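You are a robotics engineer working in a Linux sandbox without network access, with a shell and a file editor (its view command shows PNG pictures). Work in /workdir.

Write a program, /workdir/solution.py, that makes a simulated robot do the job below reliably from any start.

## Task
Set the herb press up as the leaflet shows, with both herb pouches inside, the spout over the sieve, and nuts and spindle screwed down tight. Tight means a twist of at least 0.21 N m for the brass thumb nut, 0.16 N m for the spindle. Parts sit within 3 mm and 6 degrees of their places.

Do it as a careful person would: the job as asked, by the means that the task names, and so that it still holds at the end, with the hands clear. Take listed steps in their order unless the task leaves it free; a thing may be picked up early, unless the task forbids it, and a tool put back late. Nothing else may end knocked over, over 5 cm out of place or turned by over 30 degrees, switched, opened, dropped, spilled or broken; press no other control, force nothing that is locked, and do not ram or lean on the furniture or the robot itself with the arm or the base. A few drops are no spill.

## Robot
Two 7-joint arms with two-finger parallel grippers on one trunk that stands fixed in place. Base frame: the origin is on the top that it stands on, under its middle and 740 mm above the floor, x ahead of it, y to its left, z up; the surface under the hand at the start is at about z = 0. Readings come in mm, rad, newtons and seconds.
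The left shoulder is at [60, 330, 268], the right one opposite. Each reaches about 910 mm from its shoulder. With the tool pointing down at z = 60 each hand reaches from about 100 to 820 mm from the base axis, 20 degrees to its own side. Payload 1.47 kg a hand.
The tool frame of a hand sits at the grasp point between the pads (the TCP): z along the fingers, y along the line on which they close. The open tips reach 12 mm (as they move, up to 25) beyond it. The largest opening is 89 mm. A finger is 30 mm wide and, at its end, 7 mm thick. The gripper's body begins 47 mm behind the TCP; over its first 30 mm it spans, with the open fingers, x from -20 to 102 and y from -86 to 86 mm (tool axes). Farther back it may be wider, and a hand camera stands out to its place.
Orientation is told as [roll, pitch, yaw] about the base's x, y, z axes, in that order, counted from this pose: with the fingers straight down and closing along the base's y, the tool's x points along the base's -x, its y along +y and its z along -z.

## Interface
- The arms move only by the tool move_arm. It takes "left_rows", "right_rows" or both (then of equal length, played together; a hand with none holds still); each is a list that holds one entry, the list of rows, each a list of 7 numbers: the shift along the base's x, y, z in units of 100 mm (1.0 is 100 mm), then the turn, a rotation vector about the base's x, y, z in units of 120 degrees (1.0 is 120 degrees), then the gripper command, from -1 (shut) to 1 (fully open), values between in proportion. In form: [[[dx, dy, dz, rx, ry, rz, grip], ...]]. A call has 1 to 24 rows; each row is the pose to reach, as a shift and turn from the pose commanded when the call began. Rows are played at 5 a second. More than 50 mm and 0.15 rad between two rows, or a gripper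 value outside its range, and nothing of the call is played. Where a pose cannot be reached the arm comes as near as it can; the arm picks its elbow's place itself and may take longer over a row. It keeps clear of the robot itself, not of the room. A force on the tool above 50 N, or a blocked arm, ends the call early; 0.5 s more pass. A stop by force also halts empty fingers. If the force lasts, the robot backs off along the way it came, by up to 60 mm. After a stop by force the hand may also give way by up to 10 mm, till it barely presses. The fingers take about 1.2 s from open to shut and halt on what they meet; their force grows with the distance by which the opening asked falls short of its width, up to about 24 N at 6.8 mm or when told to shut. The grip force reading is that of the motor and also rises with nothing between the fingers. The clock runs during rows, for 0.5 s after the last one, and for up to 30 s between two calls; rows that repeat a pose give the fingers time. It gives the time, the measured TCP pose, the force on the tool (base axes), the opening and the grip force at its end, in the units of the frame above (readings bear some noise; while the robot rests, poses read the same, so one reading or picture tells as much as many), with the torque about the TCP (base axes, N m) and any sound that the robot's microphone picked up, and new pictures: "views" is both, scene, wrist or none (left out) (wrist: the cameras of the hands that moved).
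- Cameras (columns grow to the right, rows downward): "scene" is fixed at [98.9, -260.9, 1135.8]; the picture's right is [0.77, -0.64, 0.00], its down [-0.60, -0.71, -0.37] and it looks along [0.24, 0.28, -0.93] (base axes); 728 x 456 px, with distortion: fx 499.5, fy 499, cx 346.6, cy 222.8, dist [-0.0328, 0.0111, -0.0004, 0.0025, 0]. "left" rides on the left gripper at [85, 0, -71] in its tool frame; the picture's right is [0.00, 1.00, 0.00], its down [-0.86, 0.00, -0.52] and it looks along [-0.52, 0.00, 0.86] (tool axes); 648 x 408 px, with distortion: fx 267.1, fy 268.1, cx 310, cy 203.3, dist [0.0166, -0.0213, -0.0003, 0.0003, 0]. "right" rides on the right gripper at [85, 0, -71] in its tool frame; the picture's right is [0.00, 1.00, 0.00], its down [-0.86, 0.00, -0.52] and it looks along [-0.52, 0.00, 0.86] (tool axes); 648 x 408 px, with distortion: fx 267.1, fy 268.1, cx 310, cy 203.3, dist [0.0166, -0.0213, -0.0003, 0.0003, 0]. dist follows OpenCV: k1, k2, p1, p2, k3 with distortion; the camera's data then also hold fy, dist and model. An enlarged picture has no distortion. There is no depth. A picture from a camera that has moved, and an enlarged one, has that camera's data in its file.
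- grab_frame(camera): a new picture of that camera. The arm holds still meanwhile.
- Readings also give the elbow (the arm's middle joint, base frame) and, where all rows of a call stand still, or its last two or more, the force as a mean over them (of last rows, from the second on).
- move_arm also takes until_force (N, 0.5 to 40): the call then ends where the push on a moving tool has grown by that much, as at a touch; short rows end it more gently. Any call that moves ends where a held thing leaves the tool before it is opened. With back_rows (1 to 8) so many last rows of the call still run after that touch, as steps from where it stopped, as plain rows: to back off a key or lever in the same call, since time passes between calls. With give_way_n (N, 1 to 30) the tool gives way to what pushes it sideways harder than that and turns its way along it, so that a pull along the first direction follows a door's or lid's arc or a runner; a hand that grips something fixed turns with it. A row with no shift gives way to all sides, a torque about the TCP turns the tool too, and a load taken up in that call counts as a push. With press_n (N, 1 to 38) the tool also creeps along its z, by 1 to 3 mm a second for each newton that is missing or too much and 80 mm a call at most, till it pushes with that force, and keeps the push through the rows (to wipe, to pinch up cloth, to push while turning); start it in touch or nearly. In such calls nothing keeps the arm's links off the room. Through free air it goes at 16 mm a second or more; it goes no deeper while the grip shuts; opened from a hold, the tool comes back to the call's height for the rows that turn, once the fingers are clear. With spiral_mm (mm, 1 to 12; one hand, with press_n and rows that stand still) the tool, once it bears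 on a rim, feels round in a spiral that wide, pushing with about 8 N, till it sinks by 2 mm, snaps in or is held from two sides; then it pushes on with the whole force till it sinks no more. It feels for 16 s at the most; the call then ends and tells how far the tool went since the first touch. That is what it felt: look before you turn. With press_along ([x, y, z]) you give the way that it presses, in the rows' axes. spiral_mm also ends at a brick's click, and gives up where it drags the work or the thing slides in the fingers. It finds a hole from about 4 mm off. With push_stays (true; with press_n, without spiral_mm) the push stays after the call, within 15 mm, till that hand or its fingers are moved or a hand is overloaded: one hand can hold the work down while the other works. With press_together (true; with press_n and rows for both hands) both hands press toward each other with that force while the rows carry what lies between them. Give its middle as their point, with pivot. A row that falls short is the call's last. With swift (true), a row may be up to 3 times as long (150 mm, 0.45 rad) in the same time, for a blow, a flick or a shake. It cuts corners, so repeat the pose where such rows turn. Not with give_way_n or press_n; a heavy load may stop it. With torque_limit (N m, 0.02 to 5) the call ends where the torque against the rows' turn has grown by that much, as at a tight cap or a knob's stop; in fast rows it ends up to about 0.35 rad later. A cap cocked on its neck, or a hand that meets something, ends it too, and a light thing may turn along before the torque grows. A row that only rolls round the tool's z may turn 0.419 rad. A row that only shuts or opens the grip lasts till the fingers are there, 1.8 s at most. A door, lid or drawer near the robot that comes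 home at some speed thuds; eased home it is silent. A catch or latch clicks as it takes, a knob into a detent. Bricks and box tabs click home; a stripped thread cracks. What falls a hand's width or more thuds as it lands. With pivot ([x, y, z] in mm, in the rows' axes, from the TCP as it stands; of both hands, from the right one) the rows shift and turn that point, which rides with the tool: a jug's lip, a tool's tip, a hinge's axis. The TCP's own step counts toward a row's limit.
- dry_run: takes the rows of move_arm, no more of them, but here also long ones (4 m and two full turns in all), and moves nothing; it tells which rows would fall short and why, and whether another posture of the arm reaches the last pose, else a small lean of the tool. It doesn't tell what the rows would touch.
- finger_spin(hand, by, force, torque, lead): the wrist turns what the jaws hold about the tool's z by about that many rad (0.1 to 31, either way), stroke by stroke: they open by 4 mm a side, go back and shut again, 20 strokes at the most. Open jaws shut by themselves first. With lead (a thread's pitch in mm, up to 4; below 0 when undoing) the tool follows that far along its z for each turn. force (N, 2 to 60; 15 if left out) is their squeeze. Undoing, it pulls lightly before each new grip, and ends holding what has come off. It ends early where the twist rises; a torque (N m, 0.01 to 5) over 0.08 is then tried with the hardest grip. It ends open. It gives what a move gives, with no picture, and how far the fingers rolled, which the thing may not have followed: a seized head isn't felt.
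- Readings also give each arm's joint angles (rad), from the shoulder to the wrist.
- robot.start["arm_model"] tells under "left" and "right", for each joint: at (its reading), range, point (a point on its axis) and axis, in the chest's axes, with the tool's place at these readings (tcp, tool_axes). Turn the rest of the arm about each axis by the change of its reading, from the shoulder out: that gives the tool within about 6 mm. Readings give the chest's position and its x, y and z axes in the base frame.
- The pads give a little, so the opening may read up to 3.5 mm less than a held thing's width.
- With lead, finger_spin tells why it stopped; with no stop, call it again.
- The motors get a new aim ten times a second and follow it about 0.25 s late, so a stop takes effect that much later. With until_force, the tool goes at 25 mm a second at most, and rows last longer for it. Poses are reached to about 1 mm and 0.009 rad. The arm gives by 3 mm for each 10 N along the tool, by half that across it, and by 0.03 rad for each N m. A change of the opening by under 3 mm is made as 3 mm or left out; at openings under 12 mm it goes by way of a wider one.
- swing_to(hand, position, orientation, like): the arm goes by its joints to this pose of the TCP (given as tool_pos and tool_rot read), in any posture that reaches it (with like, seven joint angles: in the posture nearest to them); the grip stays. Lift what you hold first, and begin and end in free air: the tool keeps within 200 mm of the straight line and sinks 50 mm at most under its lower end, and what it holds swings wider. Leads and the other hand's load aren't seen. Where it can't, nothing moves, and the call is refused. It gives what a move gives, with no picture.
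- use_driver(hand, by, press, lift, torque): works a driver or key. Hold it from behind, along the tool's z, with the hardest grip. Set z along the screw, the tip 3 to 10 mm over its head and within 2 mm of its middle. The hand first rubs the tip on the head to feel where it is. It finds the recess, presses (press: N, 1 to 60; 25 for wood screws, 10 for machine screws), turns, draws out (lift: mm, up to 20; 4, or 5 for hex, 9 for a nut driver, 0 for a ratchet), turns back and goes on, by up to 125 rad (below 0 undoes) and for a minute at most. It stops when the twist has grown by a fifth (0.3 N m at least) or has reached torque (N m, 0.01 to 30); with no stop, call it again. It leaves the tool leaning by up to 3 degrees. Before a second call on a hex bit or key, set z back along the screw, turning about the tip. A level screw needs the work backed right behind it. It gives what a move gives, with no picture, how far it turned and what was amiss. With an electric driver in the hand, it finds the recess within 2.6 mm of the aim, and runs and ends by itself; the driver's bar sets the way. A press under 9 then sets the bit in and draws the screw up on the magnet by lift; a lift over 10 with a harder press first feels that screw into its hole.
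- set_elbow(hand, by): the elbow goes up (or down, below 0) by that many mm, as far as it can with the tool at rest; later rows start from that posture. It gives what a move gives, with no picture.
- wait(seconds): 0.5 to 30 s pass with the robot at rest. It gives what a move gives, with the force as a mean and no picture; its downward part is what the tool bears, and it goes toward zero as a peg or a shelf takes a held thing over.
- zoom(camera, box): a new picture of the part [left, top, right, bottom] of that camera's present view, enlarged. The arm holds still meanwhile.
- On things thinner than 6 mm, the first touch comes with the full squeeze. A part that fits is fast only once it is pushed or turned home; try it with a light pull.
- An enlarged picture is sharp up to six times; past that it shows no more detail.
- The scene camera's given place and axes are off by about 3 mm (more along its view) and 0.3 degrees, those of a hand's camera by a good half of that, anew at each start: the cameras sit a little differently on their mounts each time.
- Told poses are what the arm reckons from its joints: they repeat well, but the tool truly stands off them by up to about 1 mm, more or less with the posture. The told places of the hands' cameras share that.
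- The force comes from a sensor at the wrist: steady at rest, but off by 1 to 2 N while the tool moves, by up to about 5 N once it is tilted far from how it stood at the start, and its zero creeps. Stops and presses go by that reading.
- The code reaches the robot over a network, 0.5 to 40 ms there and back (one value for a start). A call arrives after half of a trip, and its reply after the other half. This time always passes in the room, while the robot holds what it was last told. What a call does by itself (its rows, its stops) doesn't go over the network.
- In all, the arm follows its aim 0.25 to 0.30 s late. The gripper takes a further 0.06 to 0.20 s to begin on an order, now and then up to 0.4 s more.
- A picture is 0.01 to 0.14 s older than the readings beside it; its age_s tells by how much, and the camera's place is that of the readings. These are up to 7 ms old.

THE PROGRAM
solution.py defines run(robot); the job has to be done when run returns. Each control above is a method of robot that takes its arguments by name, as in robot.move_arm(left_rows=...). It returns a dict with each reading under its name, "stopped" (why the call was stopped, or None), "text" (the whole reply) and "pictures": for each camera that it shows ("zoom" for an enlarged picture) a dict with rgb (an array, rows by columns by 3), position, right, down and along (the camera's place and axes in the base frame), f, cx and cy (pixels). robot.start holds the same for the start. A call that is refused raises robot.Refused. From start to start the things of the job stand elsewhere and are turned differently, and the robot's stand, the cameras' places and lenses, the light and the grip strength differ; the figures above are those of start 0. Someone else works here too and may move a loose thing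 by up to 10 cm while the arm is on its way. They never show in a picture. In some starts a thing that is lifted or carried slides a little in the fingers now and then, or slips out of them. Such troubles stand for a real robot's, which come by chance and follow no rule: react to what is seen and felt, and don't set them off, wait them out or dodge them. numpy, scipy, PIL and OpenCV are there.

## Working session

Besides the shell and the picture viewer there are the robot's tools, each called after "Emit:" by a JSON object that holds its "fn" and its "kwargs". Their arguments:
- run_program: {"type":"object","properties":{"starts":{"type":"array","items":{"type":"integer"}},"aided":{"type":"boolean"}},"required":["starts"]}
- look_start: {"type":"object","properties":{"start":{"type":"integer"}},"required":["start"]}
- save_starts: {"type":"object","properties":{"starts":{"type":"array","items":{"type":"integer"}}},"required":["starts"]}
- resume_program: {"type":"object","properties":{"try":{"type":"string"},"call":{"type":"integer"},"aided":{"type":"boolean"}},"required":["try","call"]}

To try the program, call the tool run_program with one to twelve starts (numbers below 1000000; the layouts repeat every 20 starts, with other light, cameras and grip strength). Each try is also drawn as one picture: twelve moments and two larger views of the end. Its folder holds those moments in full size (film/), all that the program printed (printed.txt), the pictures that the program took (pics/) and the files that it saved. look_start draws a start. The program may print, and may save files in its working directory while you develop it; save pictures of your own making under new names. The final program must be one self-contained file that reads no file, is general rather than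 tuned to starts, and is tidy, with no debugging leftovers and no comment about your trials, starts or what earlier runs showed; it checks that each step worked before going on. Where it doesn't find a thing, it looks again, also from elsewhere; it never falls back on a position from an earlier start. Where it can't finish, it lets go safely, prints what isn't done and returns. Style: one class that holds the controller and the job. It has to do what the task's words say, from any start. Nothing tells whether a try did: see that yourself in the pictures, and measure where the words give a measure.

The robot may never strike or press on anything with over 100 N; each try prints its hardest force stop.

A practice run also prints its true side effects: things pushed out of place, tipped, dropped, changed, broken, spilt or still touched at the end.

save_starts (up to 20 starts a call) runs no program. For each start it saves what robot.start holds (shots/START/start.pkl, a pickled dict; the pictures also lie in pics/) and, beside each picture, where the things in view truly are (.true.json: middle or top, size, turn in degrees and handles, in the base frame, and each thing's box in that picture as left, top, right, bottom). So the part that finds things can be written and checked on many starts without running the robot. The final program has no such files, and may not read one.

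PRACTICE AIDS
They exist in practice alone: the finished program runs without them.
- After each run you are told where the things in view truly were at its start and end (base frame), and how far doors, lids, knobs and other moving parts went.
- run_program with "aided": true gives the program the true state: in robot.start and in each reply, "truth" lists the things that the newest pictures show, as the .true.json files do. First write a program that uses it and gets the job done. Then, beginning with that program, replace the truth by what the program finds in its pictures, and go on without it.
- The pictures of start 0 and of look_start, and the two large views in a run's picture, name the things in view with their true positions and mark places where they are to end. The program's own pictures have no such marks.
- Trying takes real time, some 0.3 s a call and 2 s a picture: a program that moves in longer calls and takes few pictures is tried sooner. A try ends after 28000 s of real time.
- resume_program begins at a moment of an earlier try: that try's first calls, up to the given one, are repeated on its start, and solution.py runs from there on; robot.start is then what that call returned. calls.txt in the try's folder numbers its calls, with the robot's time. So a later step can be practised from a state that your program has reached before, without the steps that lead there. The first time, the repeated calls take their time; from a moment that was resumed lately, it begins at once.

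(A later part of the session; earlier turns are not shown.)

```bash
cd /workdir; cat src/10_vision.py src/12_shapes.py
```

```text
# ---------------------------------------------------------------------- models and pictures

def strokes(points, directions):
    """Edge points, each with a second point a little farther along the edge."""
    return np.stack([points, points + 0.1 * directions / np.linalg.norm(directions, axis=-1, keepdims=True)])


def ring(radius, z, x=0, y=0, lobes=0.0):
    angles = np.linspace(0, 2 * np.pi, int(np.clip(2.6 * radius, 14, 90)), endpoint=False) + [[0], [1e-3]]
    radii = radius + lobes * np.cos(6 * angles)
    points = np.stack([x + radii * np.cos(angles), y + radii * np.sin(angles), np.full_like(angles, z)], -1)
    return strokes(points[0], points[1] - points[0])


def line(start, end):
    span = np.subtract(end, start)
    count = int(np.clip(np.linalg.norm(span) / 3, 2, 30))
    return strokes(start + span * ((np.arange(count) + 0.5) / count)[:, None], span)


def rectangle(xs, ys, z):
    corners = [(xs[0], ys[0], z), (xs[1], ys[0], z), (xs[1], ys[1], z), (xs[0], ys[1], z)]
    return np.hstack([line(corners[i - 1], corners[i]) for i in range(4)])


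def chord(start, ray, radius):
    """Where rays enter and leave an endless cylinder about the z axis."""
    a, b = (ray[:, :2] ** 2).sum(1) + 1e-12, (start[:, :2] * ray[:, :2]).sum(1)
    square = b * b - a * ((start[:, :2] ** 2).sum(1) - radius ** 2)
    half = np.where(square > 0, np.sqrt(np.abs(square)) / a, -np.inf)
    return -b / a - half, -b / a + half


def hidden(solids, points, eye, grow):
    """Which points the solids, grown by so much, hide from the eye."""
    result = np.zeros(len(points), bool)
    for solid in solids:
        start, ray = (points - solid.frame[:3, 3]) @ solid.frame[:3, :3], (eye - points) @ solid.frame[:3, :3]
        half = solid.half + grow
        cuts = (np.array([-half, half])[:, None] - start) / (ray + 1e-12)
        near, far = np.maximum(cuts.min(0).max(1), 0), np.minimum(cuts.max(0).min(1), 1)
        if solid.round:
            first, last = chord(start, ray, half[0])
            near, far = np.maximum(near, first), np.minimum(far, last)
        if solid.bore:
            first, last = chord(start, ray, solid.bore - grow)
            far[(first <= near) & (last >= far)] = -1
        result |= near < far
    return result


def camera_pose(picture):
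    axes = np.array([picture[key] for key in ("right", "down", "along")]).T
    return pose(Rotation.from_matrix(axes).as_matrix(), picture["position"])


def make_shot(picture, mount):
    """A picture with its camera, its colours (brightness, red, yellow) and the directions of its edges."""
    rgb = picture["rgb"].astype(np.float32)
    image = cv2.GaussianBlur(np.log(rgb + 25), (0, 0), 0.9)
    colour = np.log(cv2.GaussianBlur(rgb, (0, 0), 0.8) + 10) @ np.float32([[1 / 3, 1, 0], [1 / 3, -1, 1], [1 / 3, 0, -1]])
    grey = (np.abs(colour[..., 1]) < 0.17) & (np.abs(colour[..., 2] - 0.05) < 0.22) & (colour[..., 0] > 4.2)
    colour -= np.median(colour[grey][::7], axis=0) if grey.sum() > 1000 else np.float32([5, 0, 0.05])
    gx, gy = (cv2.Sobel(image, cv2.CV_32F, *order, scale=1 / 8) for order in ((1, 0), (0, 1)))
    power = (gx * gx + gy * gy).sum(2)
    field = np.dstack([(gx * gx - gy * gy).sum(2), 2 * (gx * gy).sum(2)])
    soft = sum((cv2.GaussianBlur(slope, (0, 0), 3) ** 2).sum(2) for slope in (gx, gy))
    sharp = (power - soft).clip(0) / (power + 5 * np.median(power) + 6e-5)
    field *= (sharp / (power + 1e-9))[..., None]
    areas = [(-2 * colour[..., 0] - 0.9).clip(0, 1), cv2.GaussianBlur((np.sqrt(power) / 0.12).clip(0, 1) * sharp, (0, 0), 1.2)]
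    told = camera_pose(picture)
    return Rec(told=told, camera=told @ mount, focal=picture["f"], centre=np.array([picture["cx"], picture["cy"]]),
               size=np.array(image.shape[1::-1]), image=image, colour=colour, field=field, areas=areas)


def project(shot, points):
    local = (points - shot.camera[:3, 3]) @ shot.camera[:3, :3]
    return local[..., :2] / np.maximum(local[..., 2:], 1e-3) * shot.focal + shot.centre


def in_view(shot, points, screens=()):
    pixels = project(shot, points)
    seen = ((pixels > 2) & (pixels < shot.size - 3)).all(1)
    seen[seen] = ~hidden([*shot.screens, *screens], points[seen], shot.camera[:3, 3], 0.8)
    return seen


def sample(image, pixels):
    """Values of the image at a table of pixels."""
    return np.concatenate([cv2.remap(image, part, None, cv2.INTER_LINEAR)
                           for part in np.array_split(pixels.astype(np.float32), len(pixels) // 30000 + 1)])


def visible_edges(shot, shape, place, screens=()):
    """The shape's edges that show in the picture, and what share they are of those that face the camera."""
    eye = apply(np.linalg.inv(place), shot.camera[:3, 3])
    edges = list(shape.edges)
    for solid in shape.sides:
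        x, y, _ = apply(np.linalg.inv(solid.frame), eye)
        radius, _, half = solid.half
        for sign in (1, -1) if np.hypot(x, y) > radius else ():
            angle = np.arctan2(y, x) + sign * np.arccos(radius / np.hypot(x, y))
            x0, y0 = radius * np.cos(angle), radius * np.sin(angle)
            edges.append(apply(solid.frame, line((x0, y0, -half), (x0, y0, half))))
    edges = np.hstack(edges)
    edges = edges[:, ~hidden(shape.solids, edges[0], eye, -0.35)]
    seen = in_view(shot, apply(place, edges[0]), screens)
    return edges[:, seen], seen.mean()


def edge_score(shot, edges, shifts, blur=0.0):
    """How well the picture's edges follow these (-1 to 1), for each shift of them; blur is in mm."""
    first, second = project(shot, edges)
    angle = 2 * np.arctan2(*(second - first).T[::-1])
    spread = blur * shot.focal / np.linalg.norm(edges[0].mean(0) - shot.camera[:3, 3])
    field = cv2.GaussianBlur(shot.field, (0, 0), spread) if spread > 1 else shot.field
    values = sample(field, project(shot, edges[0] + shifts[:, None]))
    return -(values[..., 0] * np.cos(angle) + values[..., 1] * np.sin(angle)).mean(1)


def colour_score(shot, shape, points):
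    """How well the picture has the shape's colour (0 to 1) at each row of points."""
    values = sample(shot.colour, project(shot, points))
    outside = np.maximum(shape.colour[0] - values, values - shape.colour[1]).clip(0) / [0.2, 0.05, 0.08]
    return np.exp(-(outside ** 2).sum(2)).mean(1)


def area_score(shot, shape, place, shifts, screens):
    """How dark and how ribbed the picture is where the shape is so (0 to 1), for each shift."""
    total = np.zeros(len(shifts))
    for image, (points, covers) in zip(shot.areas, shape.areas):
        points = apply(place, points)
        seen = in_view(shot, points, [*screens, *placed(place, covers)])
        values = sample(image, project(shot, points + shifts[:, None]))
        total += np.where(seen, values, 0.5).mean(1) / 2
    return total


def grid(reach, step):
    """Shifts along x, y and z within the given reach for each."""
    ticks = [np.arange(-(r // step), r // step + 1) * step for r in reach]
    return np.stack(np.meshgrid(*ticks, indexing="ij"), -1).reshape(-1, 3)


def search(shot, shape, places, reach, step, screens=(), axes=np.eye(3)):
    """The best of the places, each tried all over a grid along the axes."""
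    shifts, best, best_score = grid(reach, step) @ axes.T, places[0], -np.inf
    for place in places:
        edges, _ = visible_edges(shot, shape, place, screens)
        if edges.shape[1] > 10:
            scores = edge_score(shot, apply(place, edges), shifts, step / 3)
            scores += area_score(shot, shape, place, shifts, screens)
            if scores.max() > best_score:
                best, best_score = shifted(place, shifts[scores.argmax()]), scores.max()
    return best


def nearest_edges(shot, edges, reach):
    """For each edge point: its normal in the picture, how far off the picture's edge lies and if there is one."""
    first, second = project(shot, edges)
    along = (second - first) / np.linalg.norm(second - first, axis=1, keepdims=True).clip(1e-9)
    normal = along[:, ::-1] * [1, -1]
    ticks = np.arange(-reach - 1, reach + 1.1, 0.5)
    across = first[:, None] + ticks[:, None] * normal[:, None]
    profile = sum(sample(shot.image, across + side * along[:, None]) for side in (-1.5, 0, 1.5)) / 3
    slope = np.linalg.norm(profile[:, 2:] - profile[:, :-2], axis=2)
    before, middle, after, ticks = slope[:, :-2], slope[:, 1:-1], slope[:, 2:], ticks[2:-2]
    worth = ((middle >= before) & (middle > after)) * np.minimum(middle, 0.08) * np.exp(-1.4 * (ticks / reach) ** 2)
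    pick = np.arange(len(first)), worth.argmax(1)
    bend = np.minimum(before[pick] - 2 * middle[pick] + after[pick], -1e-9)
    found = (worth[pick] > 0) & (middle[pick] > 0.016)
    return normal, np.where(found, ticks[pick[1]] + 0.25 * (before[pick] - after[pick]) / bend, 0), found


def fit(shots, shape, place, spread, screens=(), mount_spread=(1e-4,) * 6, pivot=None):
    """Fit the shape's place to the pictures' edges; spread is how far it may be off: x, y, z, turns about the pivot.

    With mount_spread the camera's seat on the hand is fitted as well, and the shots' cameras follow it.
    """
    middle = apply(place, shape.middle) if pivot is None else pivot
    prior = 1 / np.array([*spread, *mount_spread]) ** 2
    start, cameras, change = place, [shot.camera for shot in shots], np.zeros(12)
    for reach in (5, 3.5, 2.5, 2, 1.5):
        rates, misses = [np.zeros((0, 12))], [np.zeros(0)]
        for shot in shots:
            edges = apply(place, visible_edges(shot, shape, place, screens)[0])
            if edges.shape[1]:
                normal, offset, found = nearest_edges(shot, edges, reach)
                local = apply(np.linalg.inv(shot.camera), edges[0])
                push = np.column_stack([normal, -(normal * local[:, :2]).sum(1) / local[:, 2]])
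                push *= shot.focal / local[:, 2:]
                world = push @ shot.camera[:3, :3].T
                rates.append(np.hstack([world, np.cross(edges[0] - middle, world), -push, -np.cross(local, push)])[found])
                misses.append(offset[found])
        rates, misses, step = np.vstack(rates), np.concatenate(misses), np.zeros(12)
        for _ in range(6):
            weights = 0.3 / (1 + ((misses - rates @ step) / (reach / 2.5)) ** 2) ** 2
            step = np.linalg.solve(rates.T @ (rates * weights[:, None]) + np.diag(prior),
                                   rates.T @ (weights * misses) - prior * change)
        change += step
        axes = turn(change[3:6])
        place = pose(axes, middle + change[:3] - axes @ middle) @ start
        for shot, camera in zip(shots, cameras):
            shot.camera = camera @ pose(turn(change[9:]), change[6:9])
    return place


def judge(shot, shape, place, screens=()):
    """How well the picture bears out the shape at that place (0 to 1), and how much of it is in view."""
    edges, share = visible_edges(shot, shape, place, screens)
    if edges.shape[1] < 12:
        return 0.0, 0.0
    edges = apply(place, edges)
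    still = np.zeros((1, 3))
    score = np.sqrt(nearest_edges(shot, edges, 1.5)[2].mean() * edge_score(shot, edges, still)[0].clip(0))
    if shape.areas:
        score = (score + area_score(shot, shape, place, still, screens)[0]) / 1.8
    return float(score), share


def tipped(bounds, middle, tilt):
    """The place of a thing that rests on the bench tipped by the tilt, with its middle over the origin."""
    axes = turn([0, -tilt, 0]) @ yawed(np.pi / 2 if tilt else 0)
    return pose(axes, -(axes @ middle) * [1, 1, 0] - (bounds @ axes[2]).min() * UP) if tilt else np.eye(4)


def make_shape(solids, edges, sides=None, colour=None, patch=None, turns=0, tilts=(0,), perches=(), areas=(),
               middle=None, marks=None):
    """A thing's model, standing upright on the origin.

    solids hide and obstruct; edges, and the outlines of the round sides, are what pictures show of it;
    areas, if given, are points that look dark and points that look ribbed, each with what may cover them.
    Its colour shows along the patch. It looks the same after each whole turn / turns (0: after any turn).
    It can rest on the bench at the tilts (degrees, the usual one first), and on the wooden block at the perches.
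    marks, if given, are edges that only one of its two faces has.
    """
    bounds = np.vstack([surface_points(solid, 10) for solid in solids])
    middle = (bounds.min(0) + bounds.max(0)) / 2 if middle is None else middle
    return Rec(solids=solids, edges=edges, sides=[s for s in solids if s.round] if sides is None else sides,
               colour=np.array(colour, float), patch=patch, turns=turns, perches=perches, areas=areas, middle=middle,
               marks=marks, bounds=bounds, rests=[tipped(bounds, middle, tilt) for tilt in np.radians(tilts)])


# Lowest and highest brightness, redness and yellowness, against the bench.
GREY = (-0.5, -0.08, -0.13), (0.8, 0.04, 0.04)
WHITE = (-0.05, -0.06, -0.10), (1.2, 0.05, 0.04)
BLACK = (-2.5, -0.10, -0.16), (-0.68, 0.05, 0.04)
RED = (-1.1, 0.45, -0.15), (0.2, 1.6, 0.25)
OLIVE = (-0.65, 0.06, 0.20), (0.05, 0.13, 0.36)
BRASS = (-0.8, 0.10, 0.55), (0.7, 0.32, 1.3)
GREEN = (-1.0, -0.55, 0.02), (-0.1, -0.22, 0.20)

POST_Y, BEAKER_X = 68.0, -79.4
SPOUT = pose(turn([0, np.pi / 2 + 0.19, 0]), [46, 0, 10])
LUGS = [pose(yawed(np.pi / 6 + k * np.pi / 3), [0, 0, 0]) for k in range(6)]
LOBES = [cylinder(5, (71.5, 86.5), 20.8 * np.cos(k * np.pi / 3), 20.8 * np.sin(k * np.pi / 3)) for k in range(6)]
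SHANK = cylinder(5.5, (2, 71.5))
BOARD = pose(turn([0, 0.484, 0]), [0, 0, 0])

# What to keep clear of, from the press: the back wall, the left wall, the display stand and its steps.
ROOM = [box((353, 900), (-2000, 2000), (0, 2000)), box((-2000, 900), (600, 1200), (0, 2000)),
        box((-130, 110), (-1500, -488), (0, 22)), box((80, 110), (-1500, -488), (0, 90)),
        box((-130, 110), (-1500, -545), (0, 160))]

FIXTURES = {"leaflet": Rec(near=(150, -270, 0), reach=(60, 90, 0)), "block": Rec(near=(90, -290, 0), reach=(45, 45, 0))}


def raised(height):
    return pose(np.eye(3), height * UP)


SHAPES = {
    "frame": make_shape(
        [box((-110, 55), (-88, 88), (0, 12)), cylinder(47.3, (12, 64.5)), cylinder(52, (57, 69), bore=48),
         cylinder(27, (12, 18), x=BEAKER_X, bore=24),
         *(cylinder(radius, zs, y=y) for y in (POST_Y, -POST_Y) for radius, zs in ((8, (12, 165)), (3.8, (165, 190))))],
        [ring(52.1, 68.9), ring(48.4, 68.9), ring(47.2, 64.9), rectangle((-110, 55), (-88, 88), 12),
         ring(27, 17.8, x=BEAKER_X), ring(24.1, 17.6, x=BEAKER_X), ring(23.1, 14.1, x=BEAKER_X),
         *(ring(radius, z, y=y) for y in (POST_Y, -POST_Y) for radius, z in ((8, 165), (3, 190)))],
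        sides=[cylinder(radius, zs, y=y) for y in (POST_Y, -POST_Y) for radius, zs in ((8, (30, 165)), (3.8, (167, 188)))],
        colour=GREEN, patch=ring(40, 64), turns=1),
    "block": make_shape(
        [box((-20, 20), (-25, 125), (0, 30))],
        [ring(7, 30), *(rectangle((-20, 20), (-25, 125), z) for z in (0, 29.5)),
         *(line((x, y, 0), (x, y, 30)) for x in (-20, 20) for y in (-25, 125))]),
    "leaflet": make_shape(
        [box((0, 3), (-210, 210), (0, 300), BOARD), box((60, 200), (-210, 210), (0, 110))],
        [apply(BOARD, line((0, y0, z0), (0, y1, z1))) for y0, z0, y1, z1 in
         ((-210, 3.5, 0, 3.5), (0, 3.5, 210, 3.5), (-210, 3, -210, 150), (210, 3, 210, 150),
          (-84, 14, -84, 85), (-157, 14, -157, 85), (-84, 85, -157, 85))]),
    "beaker": make_shape(
        [cylinder(22, (0, 36), bore=19.3), cylinder(20, (0, 2.5))], [ring(22, 36), ring(19.3, 36), ring(22, 2), ring(20.6, 0)],
        sides=[cylinder(22, (0, 36))], colour=WHITE, patch=ring(20.6, 36), tilts=(0, 90, 180)),
    "sieve": make_shape(
        [cylinder(23.4, (9, 21), bore=20.8), cylinder(20.8, (9, 12), bore=15.4), cylinder(17.5, (0, 9))],
        [ring(23.4, 21), ring(20.8, 21), ring(23.4, 9.9), ring(15.4, 12), ring(17.2, 0), ring(15.8, 0)],
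        sides=[cylinder(23.4, (9, 21))],
        colour=RED, patch=ring(22, 21), tilts=(0, 90, 180)),
    "pan": make_shape(
        [cylinder(46, (0, 24), bore=43.25), cylinder(43.25, (0, 3)), cylinder(4, (0, 31), frame=SPOUT)],
        [ring(45.95, 24), ring(43.3, 24), ring(46, 0.5), ring(2.9, 9.3), apply(SPOUT, ring(4, 31)),
         *(apply(lug, rectangle((31, 34), (-3.5, 3.5), 8.2)) for lug in LUGS)],
        sides=[cylinder(46, (0, 24))] + 3 * [cylinder(4, (2, 31), frame=SPOUT)],
        colour=GREY, patch=ring(44.6, 24), turns=1),
    "disc": make_shape(
        [cylinder(24.5, (0, 9), bore=3.6)], [ring(24.4, 8.8), ring(24.45, 1), ring(3.6, 8.9)],
        colour=BLACK, patch=ring(21, 9), tilts=(0, 90, 180), marks=np.hstack([ring(r, 9) for r in (10.8, 15.8, 20.8)])),
    "sleeve": make_shape(
        [cylinder(29, (0, 62), bore=25.9)], [ring(29, 62), ring(25.9, 62), ring(29, 0.2)],
        colour=GREY, patch=ring(27.3, 62), tilts=(0, 90)),
    "pouch": make_shape(
        [cylinder(23.1, (2, 17.5))], [ring(22.9, 17.5), ring(22.9, 2)], colour=OLIVE, patch=ring(18, 20),
        tilts=(0, 90)),
    "plunger": make_shape(
        [cylinder(25, (0, 7.5)), cylinder(11, (7.5, 36))], [ring(25, 7.5), ring(25, 0.8), ring(10.3, 36)],
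        colour=WHITE, patch=ring(20, 7.5), tilts=(0, 116.5, 180)),
    "crossbar": make_shape(
        [box((-14, 14), (-85, 85), (0, 16))],
        [ring(12.1, 16), ring(6.35, 16), rectangle((-14, 14), (-85, 85), 16), rectangle((-14, 14), (-85, 85), 0),
         ring(4.5, 16, y=POST_Y), ring(4.5, 16, y=-POST_Y)],
        colour=GREEN, patch=ring(15, 16), turns=2),
    "nut": make_shape(
        [cylinder(14.7, (5, 16), bore=4.35), cylinder(9, (0, 5), bore=4.35)],
        [ring(14.35, 15.8), ring(14.7, 5.2), ring(4.35, 16), ring(9, 0)], marks=ring(9, 0),
        sides=[cylinder(14.7, (5, 15))], colour=BRASS, patch=ring(11, 16), tilts=(0, 90, 180), perches=(raised(30),)),
    "spindle": make_shape(
        [SHANK, cylinder(21.3, (71.5, 86.5)), *LOBES], [ring(23.4, 86.5, lobes=2.2), ring(23.6, 71.2, lobes=2.2)] + 2 * [ring(5.3, 1)],
        sides=[SHANK, *LOBES], colour=BLACK, patch=ring(11, 79), turns=1,
        areas=((np.vstack([ring(21.5, z, lobes=2)[0, ::2] for z in (71, 87)]), []),
               (line((0, 0, 0), (0, 0, 56))[0], [cylinder(23, (70, 88))])),
        tilts=(90, 76, 180), perches=(raised(4),), middle=79 * UP),
}

# From close by and from the side, the crests of the spindle's thread show.
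SHAPES["threaded"] = make_shape(
    SHAPES["spindle"].solids,
    [ring(23, 86.55, lobes=2.4), ring(23, 71.15, lobes=2.4), ring(4.1, 0.15), *(ring(5.9, 4 + 3.97 * k) for k in range(16))],
    sides=SHAPES["spindle"].sides, areas=SHAPES["spindle"].areas, turns=1, tilts=range(76, 93, 2), middle=79 * UP)



def patch_of(kind, place):
    """Points at which a thing at that place shows its colour, whichever way it heads."""
    shape = SHAPES[kind]
    return apply(place, shape.patch[0] if abs(place[2, 2]) > 0.9 or shape.turns else ring(4, 0)[0] + shape.middle)


def sightings(shot, kind, rest, spots, screens, most=4):
    """Where the picture shows something like this kind of thing, resting so on one of the spots."""
    shape, found, standing = SHAPES[kind], [], abs(rest[2, 2]) > 0.9
    patch = patch_of(kind, rest)
    patch, spots = patch[::len(patch) // 12], spots[in_view(shot, spots + patch.mean(0))]
    for points, least in ((patch[::3], 0.2), (patch, 0.5)):
        scores = colour_score(shot, shape, points + spots[:, None]) if len(spots) else np.zeros(0)
        spots, scores = spots[scores > least], scores[scores > least]
    if len(spots) and kind != "spindle":
        if standing:
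            rim = shape.edges[0] if rest[2, 2] > 0 else min(shape.edges, key=lambda edge: edge[0, 0, 2])
            lines = edge_score(shot, apply(rest, rim[:, ::2]), spots, 1.2)
        else:
            around = apply(rest, shape.middle) + grid((27, 27, 0), 6)
            lines = 4 * sample(cv2.GaussianBlur(shot.areas[1], (0, 0), 3), project(shot, around + spots[:, None])).mean(1)
        spots, scores = spots[lines > 0.15], (scores + lines)[lines > 0.15]
    for _ in range(most):
        if not len(spots):
            break
        gaps = np.linalg.norm(spots - spots[scores.argmax()], axis=1)
        spot = spots[(gaps < 22) & (scores > scores.max() - 0.12)].mean(0)
        spots, scores = spots[gaps > 30], scores[gaps > 30]
        if not in_view(shot, patch + spot, screens).any():
            continue
        near = [solid for solid in screens if hidden([solid], spot[None], shot.camera[:3, 3], 130)[0]]
        place, heads = shifted(rest, spot), shape.turns or not standing
        if heads:
            angles = np.arange(0, 2 * np.pi / (6 if standing and kind == "spindle" else heads), 0.09)
            reach = 12 if kind == "spindle" else 3 if standing else 21
            place = search(shot, shape, [pose(yawed(a), spot) @ rest for a in angles], (reach, reach, 0), 3,
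                           near if shape.areas else ())
        place = search(shot, shape, [place], (6, 6, 0), 1.5, near)
        tilt = 0.1 if kind == "spindle" else 0.002
        place = fit([shot], shape, place, (5, 5, 0.7, tilt, tilt, 0.1 if heads else 1e-4), near)
        score, share = judge(shot, shape, place, near)
        tint = colour_score(shot, shape, patch_of(kind, place)[None])[0]
        if share > 0.5:
            found.append(Rec(kind=kind, place=place, eye=shot.camera[:3, 3],
                             score=score * min(1, 0.5 + 0.7 * tint) * (0.6 + 0.4 * share)))
    return found


def overlaps(sighting, kind, place):
    """Whether the sighting lay inside a thing of that kind at that place, or mostly on it as its camera saw it."""
    rays = apply(sighting.place, SHAPES[sighting.kind].patch[0]) - sighting.eye
    ground = sighting.eye - rays * sighting.eye[2] / rays[:, 2:]
    solids = [Rec(**{**vars(solid), "bore": 0}) for solid in placed(place, SHAPES[kind].solids)]
    middle = apply(sighting.place, SHAPES[sighting.kind].middle) * [1, 1, 0] + (place[2, 3] + 3) * UP
    return hidden(solids, ground, sighting.eye, 3).mean() > 0.5 or min(distance_to(s, middle) for s in solids) < 5


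def kind_of(name):
    return name.split()[0]
```

Emit:
{"fn": "run_program", "kwargs": {"starts": [0,10,16,17,1,2,5,7,8,9,11,13], "aided": true}}

```text
start 0: the program ran to its end; ended at 1213 s after 625 calls; force stops 0; side effects: none; picture: runs/019_start0/film.png
truly, at the start (base frame, mm): white beaker middle [112.0, 159.0, 18.0], turned -20.0 degrees; red sieve middle [225.0, 249.0, 11.0], turned 23.0 degrees; drip pan middle [423.0, 173.0, 12.0], turned 94.0 degrees; drain disc middle [538.0, 318.0, 5.0], turned 109.0 degrees; perforated sleeve middle [607.0, 117.0, 31.0], turned -89.0 degrees; herb pouch middle [401.0, 357.0, 10.0], turned 32.0 degrees; herb pouch middle [533.0, 46.0, 10.0], turned -164.0 degrees; white plunger middle [89.0, -164.0, 18.0], turned 125.0 degrees; green crossbar middle [363.0, -290.0, 8.0], turned 53.0 degrees; brass thumb nut middle [486.0, -245.0, 38.0], turned 90.0 degrees; brass thumb nut middle [486.0, -295.0, 38.0], turned 90.0 degrees; spindle middle [500.0, -27.0, 23.0], turned -57.0 degrees; press frame middle [369.0, -60.0, 95.0], turned -90.0 degrees; press leaflet middle [637.0, -318.0, 133.0], turned -92.0 degrees
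truly, at the end (base frame, mm): white beaker middle [317.0, -59.0, 33.0], turned -180.0 degrees; red sieve middle [317.0, -59.0, 52.0], turned 41.0 degrees; drip pan middle [380.0, -59.0, 78.0], turned -93.0 degrees; drain disc middle [395.0, -60.0, 74.0], turned 29.0 degrees; perforated sleeve middle [395.0, -60.0, 101.0], turned -109.0 degrees; herb pouch middle [394.0, -61.0, 89.0], turned 10.0 degrees; herb pouch middle [398.0, -61.0, 109.0], turned -163.0 degrees; white plunger middle [396.0, -60.0, 137.0], turned 44.0 degrees; green crossbar middle [397.0, -61.0, 173.0], turned 90.0 degrees; brass thumb nut middle [396.0, -128.0, 189.0], turned 176.0 degrees; brass thumb nut middle [396.0, 8.0, 189.0], turned 90.0 degrees; spindle middle [397.0, -61.0, 200.0], turned 120.0 degrees; press frame middle [368.0, -60.0, 95.0], turned -90.0 degrees; press leaflet middle [637.0, -318.0, 133.0], turned -92.0 degrees
sieve: it slipped while it was lifted
spindle: the fingers met something beside it
The herb press is set up and screwed down tight.
real 4567

start 10: the program ran to its end; ended at 1124 s after 602 calls; force stops 0; side effects: none; picture: runs/019_start10/film.png
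truly, at the start (base frame, mm): white beaker middle [427.0, 262.0, 18.0], turned -105.0 degrees; red sieve middle [123.0, 201.0, 11.0], turned -124.0 degrees; drip pan middle [297.0, 194.0, 12.0], turned -71.0 degrees; drain disc middle [275.0, 359.0, 5.0], turned -38.0 degrees; perforated sleeve middle [425.0, 133.0, 31.0], turned -70.0 degrees; herb pouch middle [523.0, 205.0, 10.0], turned -71.0 degrees; herb pouch middle [616.0, 270.0, 10.0], turned -155.0 degrees; white plunger middle [207.0, -234.0, 18.0], turned -119.0 degrees; green crossbar middle [142.0, 21.0, 8.0], turned 116.0 degrees; brass thumb nut middle [436.0, -195.0, 38.0], turned 90.0 degrees; brass thumb nut middle [436.0, -245.0, 38.0], turned 90.0 degrees; spindle middle [288.0, -380.0, 23.0], turned -137.0 degrees; press frame middle [319.0, -10.0, 95.0], turned -90.0 degrees; press leaflet middle [578.0, -250.0, 133.0], turned -93.0 degrees
truly, at the end (base frame, mm): white beaker middle [267.0, -10.0, 33.0], turned -165.0 degrees; red sieve middle [267.0, -10.0, 52.0], turned -65.0 degrees; drip pan middle [330.0, -12.0, 78.0], turned -85.0 degrees; drain disc middle [345.0, -10.0, 74.0], turned -118.0 degrees; perforated sleeve middle [346.0, -11.0, 101.0], turned -90.0 degrees; herb pouch middle [348.0, -10.0, 109.0], turned -90.0 degrees; herb pouch middle [346.0, -10.0, 89.0], turned 147.0 degrees; white plunger middle [346.0, -10.0, 137.0], turned -119.0 degrees; green crossbar middle [346.0, -10.0, 173.0], turned -90.0 degrees; brass thumb nut middle [346.0, 58.0, 189.0], turned 96.0 degrees; brass thumb nut middle [346.0, -78.0, 189.0], turned 76.0 degrees; spindle middle [346.0, -10.0, 200.0], turned 80.0 degrees; press leaflet middle [578.0, -250.0, 133.0], turned -93.0 degrees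; press frame middle [318.0, -10.0, 95.0], turned -90.0 degrees
The herb press is set up and screwed down tight.
real 4344

start 16: the program ran to its end; ended at 1030 s after 568 calls; force stops 0; side effects: none; picture: runs/019_start16/film.png
truly, at the start (base frame, mm): white beaker middle [196.0, 42.0, 18.0], turned -81.0 degrees; red sieve middle [201.0, 214.0, 11.0], turned 144.0 degrees; drip pan middle [359.0, 393.0, 12.0], turned -173.0 degrees; drain disc middle [231.0, -113.0, 5.0], turned 179.0 degrees; perforated sleeve middle [558.0, 257.0, 31.0], turned -90.0 degrees; herb pouch middle [545.0, 33.0, 10.0], turned 38.0 degrees; herb pouch middle [466.0, 116.0, 10.0], turned -18.0 degrees; white plunger middle [263.0, -232.0, 18.0], turned 176.0 degrees; green crossbar middle [401.0, -361.0, 8.0], turned 80.0 degrees; brass thumb nut middle [486.0, -245.0, 38.0], turned 90.0 degrees; brass thumb nut middle [486.0, -295.0, 38.0], turned 90.0 degrees; spindle middle [505.0, -389.0, 19.0], turned -58.0 degrees; press frame middle [369.0, -60.0, 95.0], turned -90.0 degrees; press leaflet middle [637.0, -330.0, 133.0], turned -90.0 degrees
truly, at the end (base frame, mm): white beaker middle [316.0, -60.0, 33.0], turned 60.0 degrees; red sieve middle [317.0, -60.0, 52.0], turned 164.0 degrees; drip pan middle [380.0, -60.0, 78.0], turned -91.0 degrees; drain disc middle [396.0, -60.0, 74.0], turned -103.0 degrees; perforated sleeve middle [396.0, -60.0, 101.0], turned -130.0 degrees; herb pouch middle [398.0, -60.0, 109.0], turned 36.0 degrees; herb pouch middle [395.0, -61.0, 89.0], turned -37.0 degrees; white plunger middle [396.0, -60.0, 137.0], turned -164.0 degrees; green crossbar middle [396.0, -59.0, 173.0], turned 90.0 degrees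; brass thumb nut middle [396.0, -128.0, 189.0], turned 149.0 degrees; brass thumb nut middle [396.0, 8.0, 189.0], turned -40.0 degrees; spindle middle [396.0, -59.0, 200.0], turned 60.0 degrees; press frame middle [368.0, -60.0, 95.0], turned -90.0 degrees; press leaflet middle [637.0, -330.0, 133.0], turned -90.0 degrees
pouch 1: it does not show in the fingers
The herb press is set up and screwed down tight.
real 4072

start 17: the program ran to its end; ended at 1141 s after 637 calls; force stops 0; side effects: none; picture: runs/019_start17/film.png
truly, at the start (base frame, mm): white beaker middle [377.0, 293.0, 18.0], turned 54.0 degrees; red sieve middle [117.0, 209.0, 11.0], turned 119.0 degrees; drip pan middle [354.0, 120.0, 12.0], turned -25.0 degrees; drain disc middle [510.0, 158.0, 5.0], turned -36.0 degrees; perforated sleeve middle [476.0, 48.0, 31.0], turned 67.0 degrees; herb pouch middle [461.0, -135.0, 10.0], turned -41.0 degrees; herb pouch middle [182.0, -32.0, 10.0], turned -30.0 degrees; white plunger middle [177.0, -414.0, 18.0], turned 22.0 degrees; green crossbar middle [315.0, -382.0, 8.0], turned 96.0 degrees; brass thumb nut middle [436.0, -295.0, 38.0], turned 90.0 degrees; brass thumb nut middle [436.0, -345.0, 38.0], turned 81.0 degrees; spindle middle [420.0, -446.0, 23.0], turned 36.0 degrees; press frame middle [319.0, -110.0, 95.0], turned -90.0 degrees; press leaflet middle [593.0, -417.0, 133.0], turned -89.0 degrees
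truly, at the end (base frame, mm): white beaker middle [268.0, -110.0, 33.0], turned -86.0 degrees; red sieve middle [267.0, -110.0, 52.0], turned 119.0 degrees; drip pan middle [329.0, -110.0, 78.0], turned -90.0 degrees; drain disc middle [344.0, -111.0, 74.0], turned -75.0 degrees; perforated sleeve middle [345.0, -110.0, 101.0], turned 67.0 degrees; herb pouch middle [346.0, -109.0, 89.0], turned 20.0 degrees; white plunger middle [345.0, -110.0, 137.0], turned -178.0 degrees; green crossbar middle [346.0, -109.0, 173.0], turned 90.0 degrees; brass thumb nut middle [346.0, -42.0, 189.0], turned 145.0 degrees; brass thumb nut middle [346.0, -178.0, 189.0], turned 152.0 degrees; spindle middle [346.0, -109.0, 200.0], turned 120.0 degrees; press leaflet middle [593.0, -417.0, 133.0], turned -89.0 degrees; stepped side middle [371.0, -739.0, 76.0], turned 0.0 degrees; stepped side middle [301.0, -739.0, 76.0], turned 0.0 degrees; blue header sign middle [441.0, -735.0, 47.0], turned -90.0 degrees; yellow price strip middle [241.0, -735.0, 22.0], turned -90.0 degrees
The herb press is set up and screwed down tight.
real 4346

start 1: the program ran to its end; ended at 287 s after 145 calls; force stops 0; side effects: none; picture: runs/019_start1/film.png
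truly, at the start (base frame, mm): white beaker middle [159.0, 146.0, 18.0], turned -92.0 degrees; red sieve middle [301.0, 346.0, 11.0], turned 172.0 degrees; drip pan middle [294.0, 218.0, 12.0], turned -80.0 degrees; drain disc middle [553.0, 293.0, 5.0], turned 156.0 degrees; perforated sleeve middle [527.0, 143.0, 31.0], turned 39.0 degrees; herb pouch middle [495.0, 40.0, 10.0], turned -134.0 degrees; herb pouch middle [417.0, 297.0, 10.0], turned 33.0 degrees; white plunger middle [155.0, -201.0, 18.0], turned -110.0 degrees; green crossbar middle [342.0, -181.0, 8.0], turned 88.0 degrees; brass thumb nut middle [436.0, -145.0, 38.0], turned 90.0 degrees; brass thumb nut middle [436.0, -195.0, 38.0], turned 90.0 degrees; spindle middle [249.0, -138.0, 23.0], turned 129.0 degrees; press leaflet middle [587.0, -268.0, 133.0], turned -88.0 degrees; press frame middle [319.0, 40.0, 95.0], turned -90.0 degrees
truly, at the end (base frame, mm): white beaker middle [394.0, 213.0, 22.0], turned -178.0 degrees; red sieve middle [301.0, 346.0, 11.0], turned 172.0 degrees; drip pan middle [295.0, 218.0, 12.0], turned -80.0 degrees; drain disc middle [553.0, 293.0, 5.0], turned 156.0 degrees; perforated sleeve middle [527.0, 143.0, 31.0], turned 39.0 degrees; herb pouch middle [495.0, 40.0, 10.0], turned -134.0 degrees; herb pouch middle [417.0, 297.0, 10.0], turned 33.0 degrees; white plunger middle [155.0, -201.0, 18.0], turned -110.0 degrees; green crossbar middle [342.0, -181.0, 8.0], turned 88.0 degrees; brass thumb nut middle [436.0, -145.0, 38.0], turned 90.0 degrees; brass thumb nut middle [436.0, -195.0, 38.0], turned 90.0 degrees; spindle middle [249.0, -138.0, 23.0], turned 129.0 degrees; press leaflet middle [587.0, -268.0, 133.0], turned -88.0 degrees; stepped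 side middle [301.0, -589.0, 76.0], turned 0.0 degrees; stepped side middle [371.0, -589.0, 76.0], turned 0.0 degrees; blue header sign middle [441.0, -585.0, 47.0], turned -90.0 degrees
beaker: the left arm was stopped on its way
beaker: it was not found
beaker: the fingers met something on the way down
beaker: the fingers met something on the way down
beaker: the fingers met something on the way down
beaker: the fingers met something on the way down
Not done: beaker, sieve, pan, disc, sleeve, pouch 1, pouch 2, plunger, crossbar, nut 1, nut 2, spindle (the fingers met something on the way down)
real 852

start 2: the program ran to its end; ended at 1169 s after 630 calls; force stops 0; side effects: none; picture: runs/019_start2/film.png
truly, at the start (base frame, mm): white beaker middle [224.0, 173.0, 18.0], turned -175.0 degrees; red sieve middle [342.0, 89.0, 11.0], turned -22.0 degrees; drip pan middle [584.0, -2.0, 12.0], turned 128.0 degrees; drain disc middle [119.0, 213.0, 5.0], turned -108.0 degrees; perforated sleeve middle [607.0, 131.0, 31.0], turned 3.0 degrees; herb pouch middle [180.0, 58.0, 10.0], turned 101.0 degrees; herb pouch middle [479.0, 139.0, 10.0], turned 57.0 degrees; white plunger middle [233.0, -198.0, 18.0], turned 96.0 degrees; green crossbar middle [329.0, -270.0, 8.0], turned 96.0 degrees; brass thumb nut middle [486.0, -245.0, 38.0], turned 90.0 degrees; brass thumb nut middle [486.0, -295.0, 38.0], turned 90.0 degrees; spindle middle [432.0, -462.0, 23.0], turned 67.0 degrees; press frame middle [369.0, -60.0, 95.0], turned -90.0 degrees; press leaflet middle [642.0, -352.0, 133.0], turned -89.0 degrees
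truly, at the end (base frame, mm): white beaker middle [318.0, -60.0, 33.0], turned 45.0 degrees; red sieve middle [318.0, -59.0, 52.0], turned 38.0 degrees; drip pan middle [381.0, -60.0, 78.0], turned -90.0 degrees; perforated sleeve middle [396.0, -60.0, 101.0], turned -37.0 degrees; herb pouch middle [396.0, -59.0, 89.0], turned 107.0 degrees; herb pouch middle [396.0, -62.0, 109.0], turned 19.0 degrees; white plunger middle [396.0, -60.0, 137.0], turned 55.0 degrees; green crossbar middle [396.0, -61.0, 173.0], turned 90.0 degrees; brass thumb nut middle [396.0, 8.0, 189.0], turned -105.0 degrees; brass thumb nut middle [396.0, -128.0, 189.0], turned 132.0 degrees; spindle middle [396.0, -61.0, 200.0], turned 0.0 degrees; press frame middle [368.0, -60.0, 95.0], turned -90.0 degrees; press leaflet middle [642.0, -352.0, 133.0], turned -89.0 degrees
pouch 2: the left arm was stopped on its way
nut 1: it slipped while it was lifted
The herb press is set up and screwed down tight.
real 4484

start 5: the program ran to its end; ended at 1112 s after 591 calls; force stops 0; side effects: none; picture: runs/019_start5/film.png
truly, at the start (base frame, mm): white beaker middle [198.0, 30.0, 18.0], turned -123.0 degrees; red sieve middle [263.0, 135.0, 11.0], turned 97.0 degrees; drip pan middle [572.0, 8.0, 12.0], turned 104.0 degrees; drain disc middle [522.0, 325.0, 5.0], turned -146.0 degrees; perforated sleeve middle [388.0, 122.0, 31.0], turned 178.0 degrees; herb pouch middle [493.0, 176.0, 10.0], turned 106.0 degrees; herb pouch middle [196.0, 306.0, 10.0], turned 155.0 degrees; white plunger middle [187.0, -108.0, 18.0], turned -51.0 degrees; green crossbar middle [256.0, -296.0, 8.0], turned 5.0 degrees; brass thumb nut middle [486.0, -245.0, 38.0], turned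 90.0 degrees; brass thumb nut middle [486.0, -295.0, 38.0], turned 90.0 degrees; spindle middle [385.0, -376.0, 23.0], turned -2.0 degrees; press frame middle [369.0, -60.0, 95.0], turned -90.0 degrees; press leaflet middle [637.0, -294.0, 133.0], turned -90.0 degrees
truly, at the end (base frame, mm): white beaker middle [318.0, -60.0, 33.0], turned -6.0 degrees; red sieve middle [317.0, -60.0, 52.0], turned 77.0 degrees; drip pan middle [380.0, -60.0, 78.0], turned -89.0 degrees; drain disc middle [395.0, -60.0, 74.0], turned 155.0 degrees; perforated sleeve middle [396.0, -60.0, 101.0], turned 177.0 degrees; herb pouch middle [394.0, -61.0, 109.0], turned 97.0 degrees; herb pouch middle [395.0, -63.0, 89.0], turned 91.0 degrees; white plunger middle [397.0, -60.0, 137.0], turned -51.0 degrees; green crossbar middle [396.0, -59.0, 173.0], turned 90.0 degrees; brass thumb nut middle [396.0, 8.0, 189.0], turned -179.0 degrees; brass thumb nut middle [396.0, -128.0, 189.0], turned 148.0 degrees; spindle middle [396.0, -59.0, 200.0], turned 101.0 degrees; press frame middle [369.0, -60.0, 95.0], turned -90.0 degrees; press leaflet middle [637.0, -294.0, 133.0], turned -90.0 degrees
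sleeve: it slipped while it was lifted
sleeve: it is no longer where it was
The herb press is set up and screwed down tight.
real 4334

start 7: the program ran to its end; ended at 979 s after 537 calls; force stops 0; side effects: none; picture: runs/019_start7/film.png
truly, at the start (base frame, mm): white beaker middle [203.0, -142.0, 18.0], turned -153.0 degrees; red sieve middle [238.0, 287.0, 11.0], turned 172.0 degrees; drip pan middle [416.0, 133.0, 12.0], turned -49.0 degrees; drain disc middle [246.0, 121.0, 5.0], turned -63.0 degrees; perforated sleeve middle [146.0, 106.0, 31.0], turned -143.0 degrees; herb pouch middle [430.0, 284.0, 10.0], turned 173.0 degrees; herb pouch middle [564.0, 189.0, 10.0], turned -152.0 degrees; white plunger middle [177.0, -324.0, 18.0], turned 15.0 degrees; green crossbar middle [343.0, -223.0, 8.0], turned -178.0 degrees; brass thumb nut middle [486.0, -245.0, 38.0], turned 90.0 degrees; brass thumb nut middle [486.0, -295.0, 38.0], turned 90.0 degrees; spindle middle [588.0, -11.0, 23.0], turned -162.0 degrees; press frame middle [369.0, -60.0, 95.0], turned -90.0 degrees; press leaflet middle [636.0, -346.0, 133.0], turned -92.0 degrees
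truly, at the end (base frame, mm): white beaker middle [317.0, -60.0, 33.0], turned 27.0 degrees; red sieve middle [317.0, -59.0, 52.0], turned 133.0 degrees; drip pan middle [380.0, -60.0, 78.0], turned -88.0 degrees; drain disc middle [396.0, -60.0, 74.0], turned -164.0 degrees; perforated sleeve middle [396.0, -59.0, 101.0], turned 158.0 degrees; herb pouch middle [396.0, -57.0, 89.0], turned -121.0 degrees; herb pouch middle [394.0, -58.0, 109.0], turned 163.0 degrees; white plunger middle [396.0, -59.0, 137.0], turned 54.0 degrees; green crossbar middle [396.0, -59.0, 173.0], turned -90.0 degrees; brass thumb nut middle [396.0, 8.0, 189.0], turned -165.0 degrees; brass thumb nut middle [396.0, -128.0, 189.0], turned -168.0 degrees; spindle middle [396.0, -59.0, 200.0], turned 0.0 degrees; press frame middle [369.0, -60.0, 95.0], turned -90.0 degrees; press leaflet middle [636.0, -346.0, 133.0], turned -92.0 degrees
The herb press is set up and screwed down tight.
real 4036

start 8: the program ran to its end; ended at 1161 s after 600 calls; force stops 0; side effects: none; picture: runs/019_start8/film.png
truly, at the start (base frame, mm): white beaker middle [342.0, 345.0, 18.0], turned 179.0 degrees; drip pan middle [323.0, 146.0, 12.0], turned -11.0 degrees; drain disc middle [268.0, 304.0, 5.0], turned 101.0 degrees; perforated sleeve middle [437.0, 159.0, 31.0], turned 156.0 degrees; herb pouch middle [597.0, 79.0, 10.0], turned -118.0 degrees; herb pouch middle [161.0, 82.0, 10.0], turned 5.0 degrees; white plunger middle [86.0, -100.0, 18.0], turned -143.0 degrees; green crossbar middle [326.0, -458.0, 8.0], turned 67.0 degrees; brass thumb nut middle [436.0, -295.0, 38.0], turned 90.0 degrees; brass thumb nut middle [436.0, -345.0, 38.0], turned 90.0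 degrees; spindle middle [448.0, -38.0, 23.0], turned 172.0 degrees; press frame middle [319.0, -110.0, 95.0], turned -90.0 degrees; press leaflet middle [585.0, -383.0, 133.0], turned -89.0 degrees
truly, at the end (base frame, mm): white beaker middle [267.0, -111.0, 33.0], turned -140.0 degrees; red sieve middle [268.0, -110.0, 52.0], turned -116.0 degrees; drip pan middle [330.0, -110.0, 78.0], turned -89.0 degrees; drain disc middle [346.0, -110.0, 74.0], turned 140.0 degrees; perforated sleeve middle [346.0, -111.0, 101.0], turned 136.0 degrees; herb pouch middle [345.0, -113.0, 89.0], turned -133.0 degrees; white plunger middle [346.0, -112.0, 137.0], turned 139.0 degrees; green crossbar middle [346.0, -109.0, 173.0], turned 90.0 degrees; brass thumb nut middle [346.0, -42.0, 189.0], turned -56.0 degrees; brass thumb nut middle [346.0, -178.0, 189.0], turned 163.0 degrees; spindle middle [346.0, -109.0, 200.0], turned 60.0 degrees; press leaflet middle [585.0, -383.0, 133.0], turned -89.0 degrees; press frame middle [318.0, -110.0, 95.0], turned -90.0 degrees
sieve: it is no longer where it was
sieve: it was not found
The herb press is set up and screwed down tight.
real 4714

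start 9: the program ran to its end; ended at 1024 s after 581 calls; force stops 0; side effects: none; picture: runs/019_start9/film.png
truly, at the start (base frame, mm): white beaker middle [123.0, 49.0, 18.0], turned -99.0 degrees; red sieve middle [338.0, 365.0, 11.0], turned 60.0 degrees; drip pan middle [286.0, 196.0, 12.0], turned -84.0 degrees; perforated sleeve middle [411.0, 141.0, 31.0], turned 137.0 degrees; herb pouch middle [415.0, 28.0, 10.0], turned -36.0 degrees; herb pouch middle [537.0, 134.0, 10.0], turned -94.0 degrees; white plunger middle [101.0, -36.0, 18.0], turned 33.0 degrees; green crossbar middle [233.0, -240.0, 8.0], turned -163.0 degrees; brass thumb nut middle [386.0, -195.0, 38.0], turned 90.0 degrees; brass thumb nut middle [386.0, -245.0, 38.0], turned 90.0 degrees; spindle middle [369.0, -372.0, 23.0], turned -28.0 degrees; press leaflet middle [536.0, -276.0, 133.0], turned -91.0 degrees; press frame middle [269.0, -10.0, 95.0], turned -90.0 degrees
truly, at the end (base frame, mm): white beaker middle [216.0, -11.0, 33.0], turned 105.0 degrees; red sieve middle [217.0, -10.0, 52.0], turned -19.0 degrees; drip pan middle [280.0, -10.0, 78.0], turned -90.0 degrees; perforated sleeve middle [295.0, -10.0, 101.0], turned 80.0 degrees; herb pouch middle [298.0, -11.0, 109.0], turned -82.0 degrees; herb pouch middle [295.0, -8.0, 89.0], turned -93.0 degrees; white plunger middle [295.0, -10.0, 137.0], turned 33.0 degrees; green crossbar middle [296.0, -10.0, 173.0], turned 90.0 degrees; brass thumb nut middle [296.0, 58.0, 189.0], turned 102.0 degrees; brass thumb nut middle [296.0, -78.0, 189.0], turned -127.0 degrees; spindle middle [296.0, -10.0, 200.0], turned -100.0 degrees; press leaflet middle [536.0, -276.0, 133.0], turned -91.0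 degrees; press frame middle [268.0, -10.0, 95.0], turned -90.0 degrees
pan: it slipped while it was lifted
The herb press is set up and screwed down tight.
real 4137

start 11: the program ran to its end; ended at 1450 s after 816 calls; force stops 0; side effects: none; picture: runs/019_start11/film.png
truly, at the start (base frame, mm): white beaker middle [444.0, 113.0, 18.0], turned -135.0 degrees; red sieve middle [115.0, -1.0, 11.0], turned -53.0 degrees; drip pan middle [277.0, 84.0, 12.0], turned -62.0 degrees; drain disc middle [234.0, 235.0, 5.0], turned 12.0 degrees; perforated sleeve middle [570.0, 8.0, 31.0], turned -116.0 degrees; herb pouch middle [469.0, -124.0, 10.0], turned -103.0 degrees; herb pouch middle [334.0, 331.0, 10.0], turned 117.0 degrees; green crossbar middle [232.0, -315.0, 8.0], turned -72.0 degrees; brass thumb nut middle [386.0, -295.0, 38.0], turned 90.0 degrees; brass thumb nut middle [386.0, -345.0, 38.0], turned 90.0 degrees; spindle middle [356.0, -431.0, 23.0], turned 13.0 degrees; press frame middle [269.0, -110.0, 95.0], turned -90.0 degrees; press leaflet middle [525.0, -400.0, 133.0], turned -89.0 degrees
truly, at the end (base frame, mm): white beaker middle [217.0, -110.0, 33.0], turned -55.0 degrees; red sieve middle [217.0, -110.0, 52.0], turned 127.0 degrees; drip pan middle [280.0, -111.0, 78.0], turned -87.0 degrees; drain disc middle [296.0, -111.0, 74.0], turned 27.0 degrees; perforated sleeve middle [296.0, -110.0, 101.0], turned -139.0 degrees; herb pouch middle [295.0, -110.0, 89.0], turned -78.0 degrees; herb pouch middle [293.0, -109.0, 109.0], turned 132.0 degrees; white plunger middle [296.0, -110.0, 137.0], turned 5.0 degrees; green crossbar middle [296.0, -109.0, 173.0], turned -90.0 degrees; brass thumb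 nut middle [296.0, -178.0, 189.0], turned -180.0 degrees; brass thumb nut middle [296.0, -42.0, 189.0], turned 145.0 degrees; spindle middle [296.0, -109.0, 200.0], turned -120.0 degrees; press frame middle [268.0, -110.0, 95.0], turned -90.0 degrees
disc: the right arm was stopped on its way
disc: the right arm was stopped on its way
plunger: it is no longer where it was
plunger: the fingers did not close on it
The herb press is set up and screwed down tight.
real 5361

start 13: the program ran to its end; ended at 1041 s after 575 calls; force stops 0; side effects: none; picture: runs/019_start13/film.png
truly, at the start (base frame, mm): white beaker middle [497.0, 112.0, 18.0], turned -66.0 degrees; red sieve middle [77.0, 153.0, 11.0], turned 121.0 degrees; drip pan middle [349.0, 250.0, 12.0], turned -40.0 degrees; drain disc middle [186.0, 443.0, 5.0], turned -142.0 degrees; perforated sleeve middle [513.0, 211.0, 31.0], turned -116.0 degrees; herb pouch middle [501.0, 335.0, 10.0], turned 165.0 degrees; herb pouch middle [441.0, 410.0, 10.0], turned -32.0 degrees; white plunger middle [165.0, 165.0, 18.0], turned -27.0 degrees; green crossbar middle [266.0, -263.0, 8.0], turned 3.0 degrees; brass thumb nut middle [436.0, -145.0, 38.0], turned 90.0 degrees; brass thumb nut middle [436.0, -195.0, 38.0], turned 90.0 degrees; spindle middle [322.0, -147.0, 23.0], turned -9.0 degrees; press frame middle [318.0, 40.0, 95.0], turned -90.0 degrees; press leaflet middle [584.0, -221.0, 133.0], turned -94.0 degrees
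truly, at the end (base frame, mm): white beaker middle [268.0, 40.0, 33.0], turned 14.0 degrees; red sieve middle [267.0, 40.0, 52.0], turned -118.0 degrees; drip pan middle [330.0, 41.0, 78.0], turned -92.0 degrees; drain disc middle [346.0, 40.0, 74.0], turned -163.0 degrees; perforated sleeve middle [346.0, 40.0, 101.0], turned -136.0 degrees; herb pouch middle [344.0, 41.0, 109.0], turned 119.0 degrees; herb pouch middle [345.0, 42.0, 89.0], turned -112.0 degrees; white plunger middle [345.0, 40.0, 137.0], turned -30.0 degrees; green crossbar middle [347.0, 41.0, 173.0], turned -90.0 degrees; brass thumb nut middle [346.0, 108.0, 189.0], turned 102.0 degrees; brass thumb nut middle [346.0, -28.0, 189.0], turned 149.0 degrees; spindle middle [347.0, 41.0, 200.0], turned -19.0 degrees; stepped side middle [301.0, -589.0, 76.0], turned 0.0 degrees; yellow price strip middle [241.0, -585.0, 22.0], turned -90.0 degrees; stepped side middle [371.0, -589.0, 76.0], turned 0.0 degrees; blue header sign middle [441.0, -585.0, 47.0], turned -90.0 degrees
pan: it slipped while it was lifted
plunger: it slipped over its seat
The herb press is set up and screwed down tight.
real 4221
```

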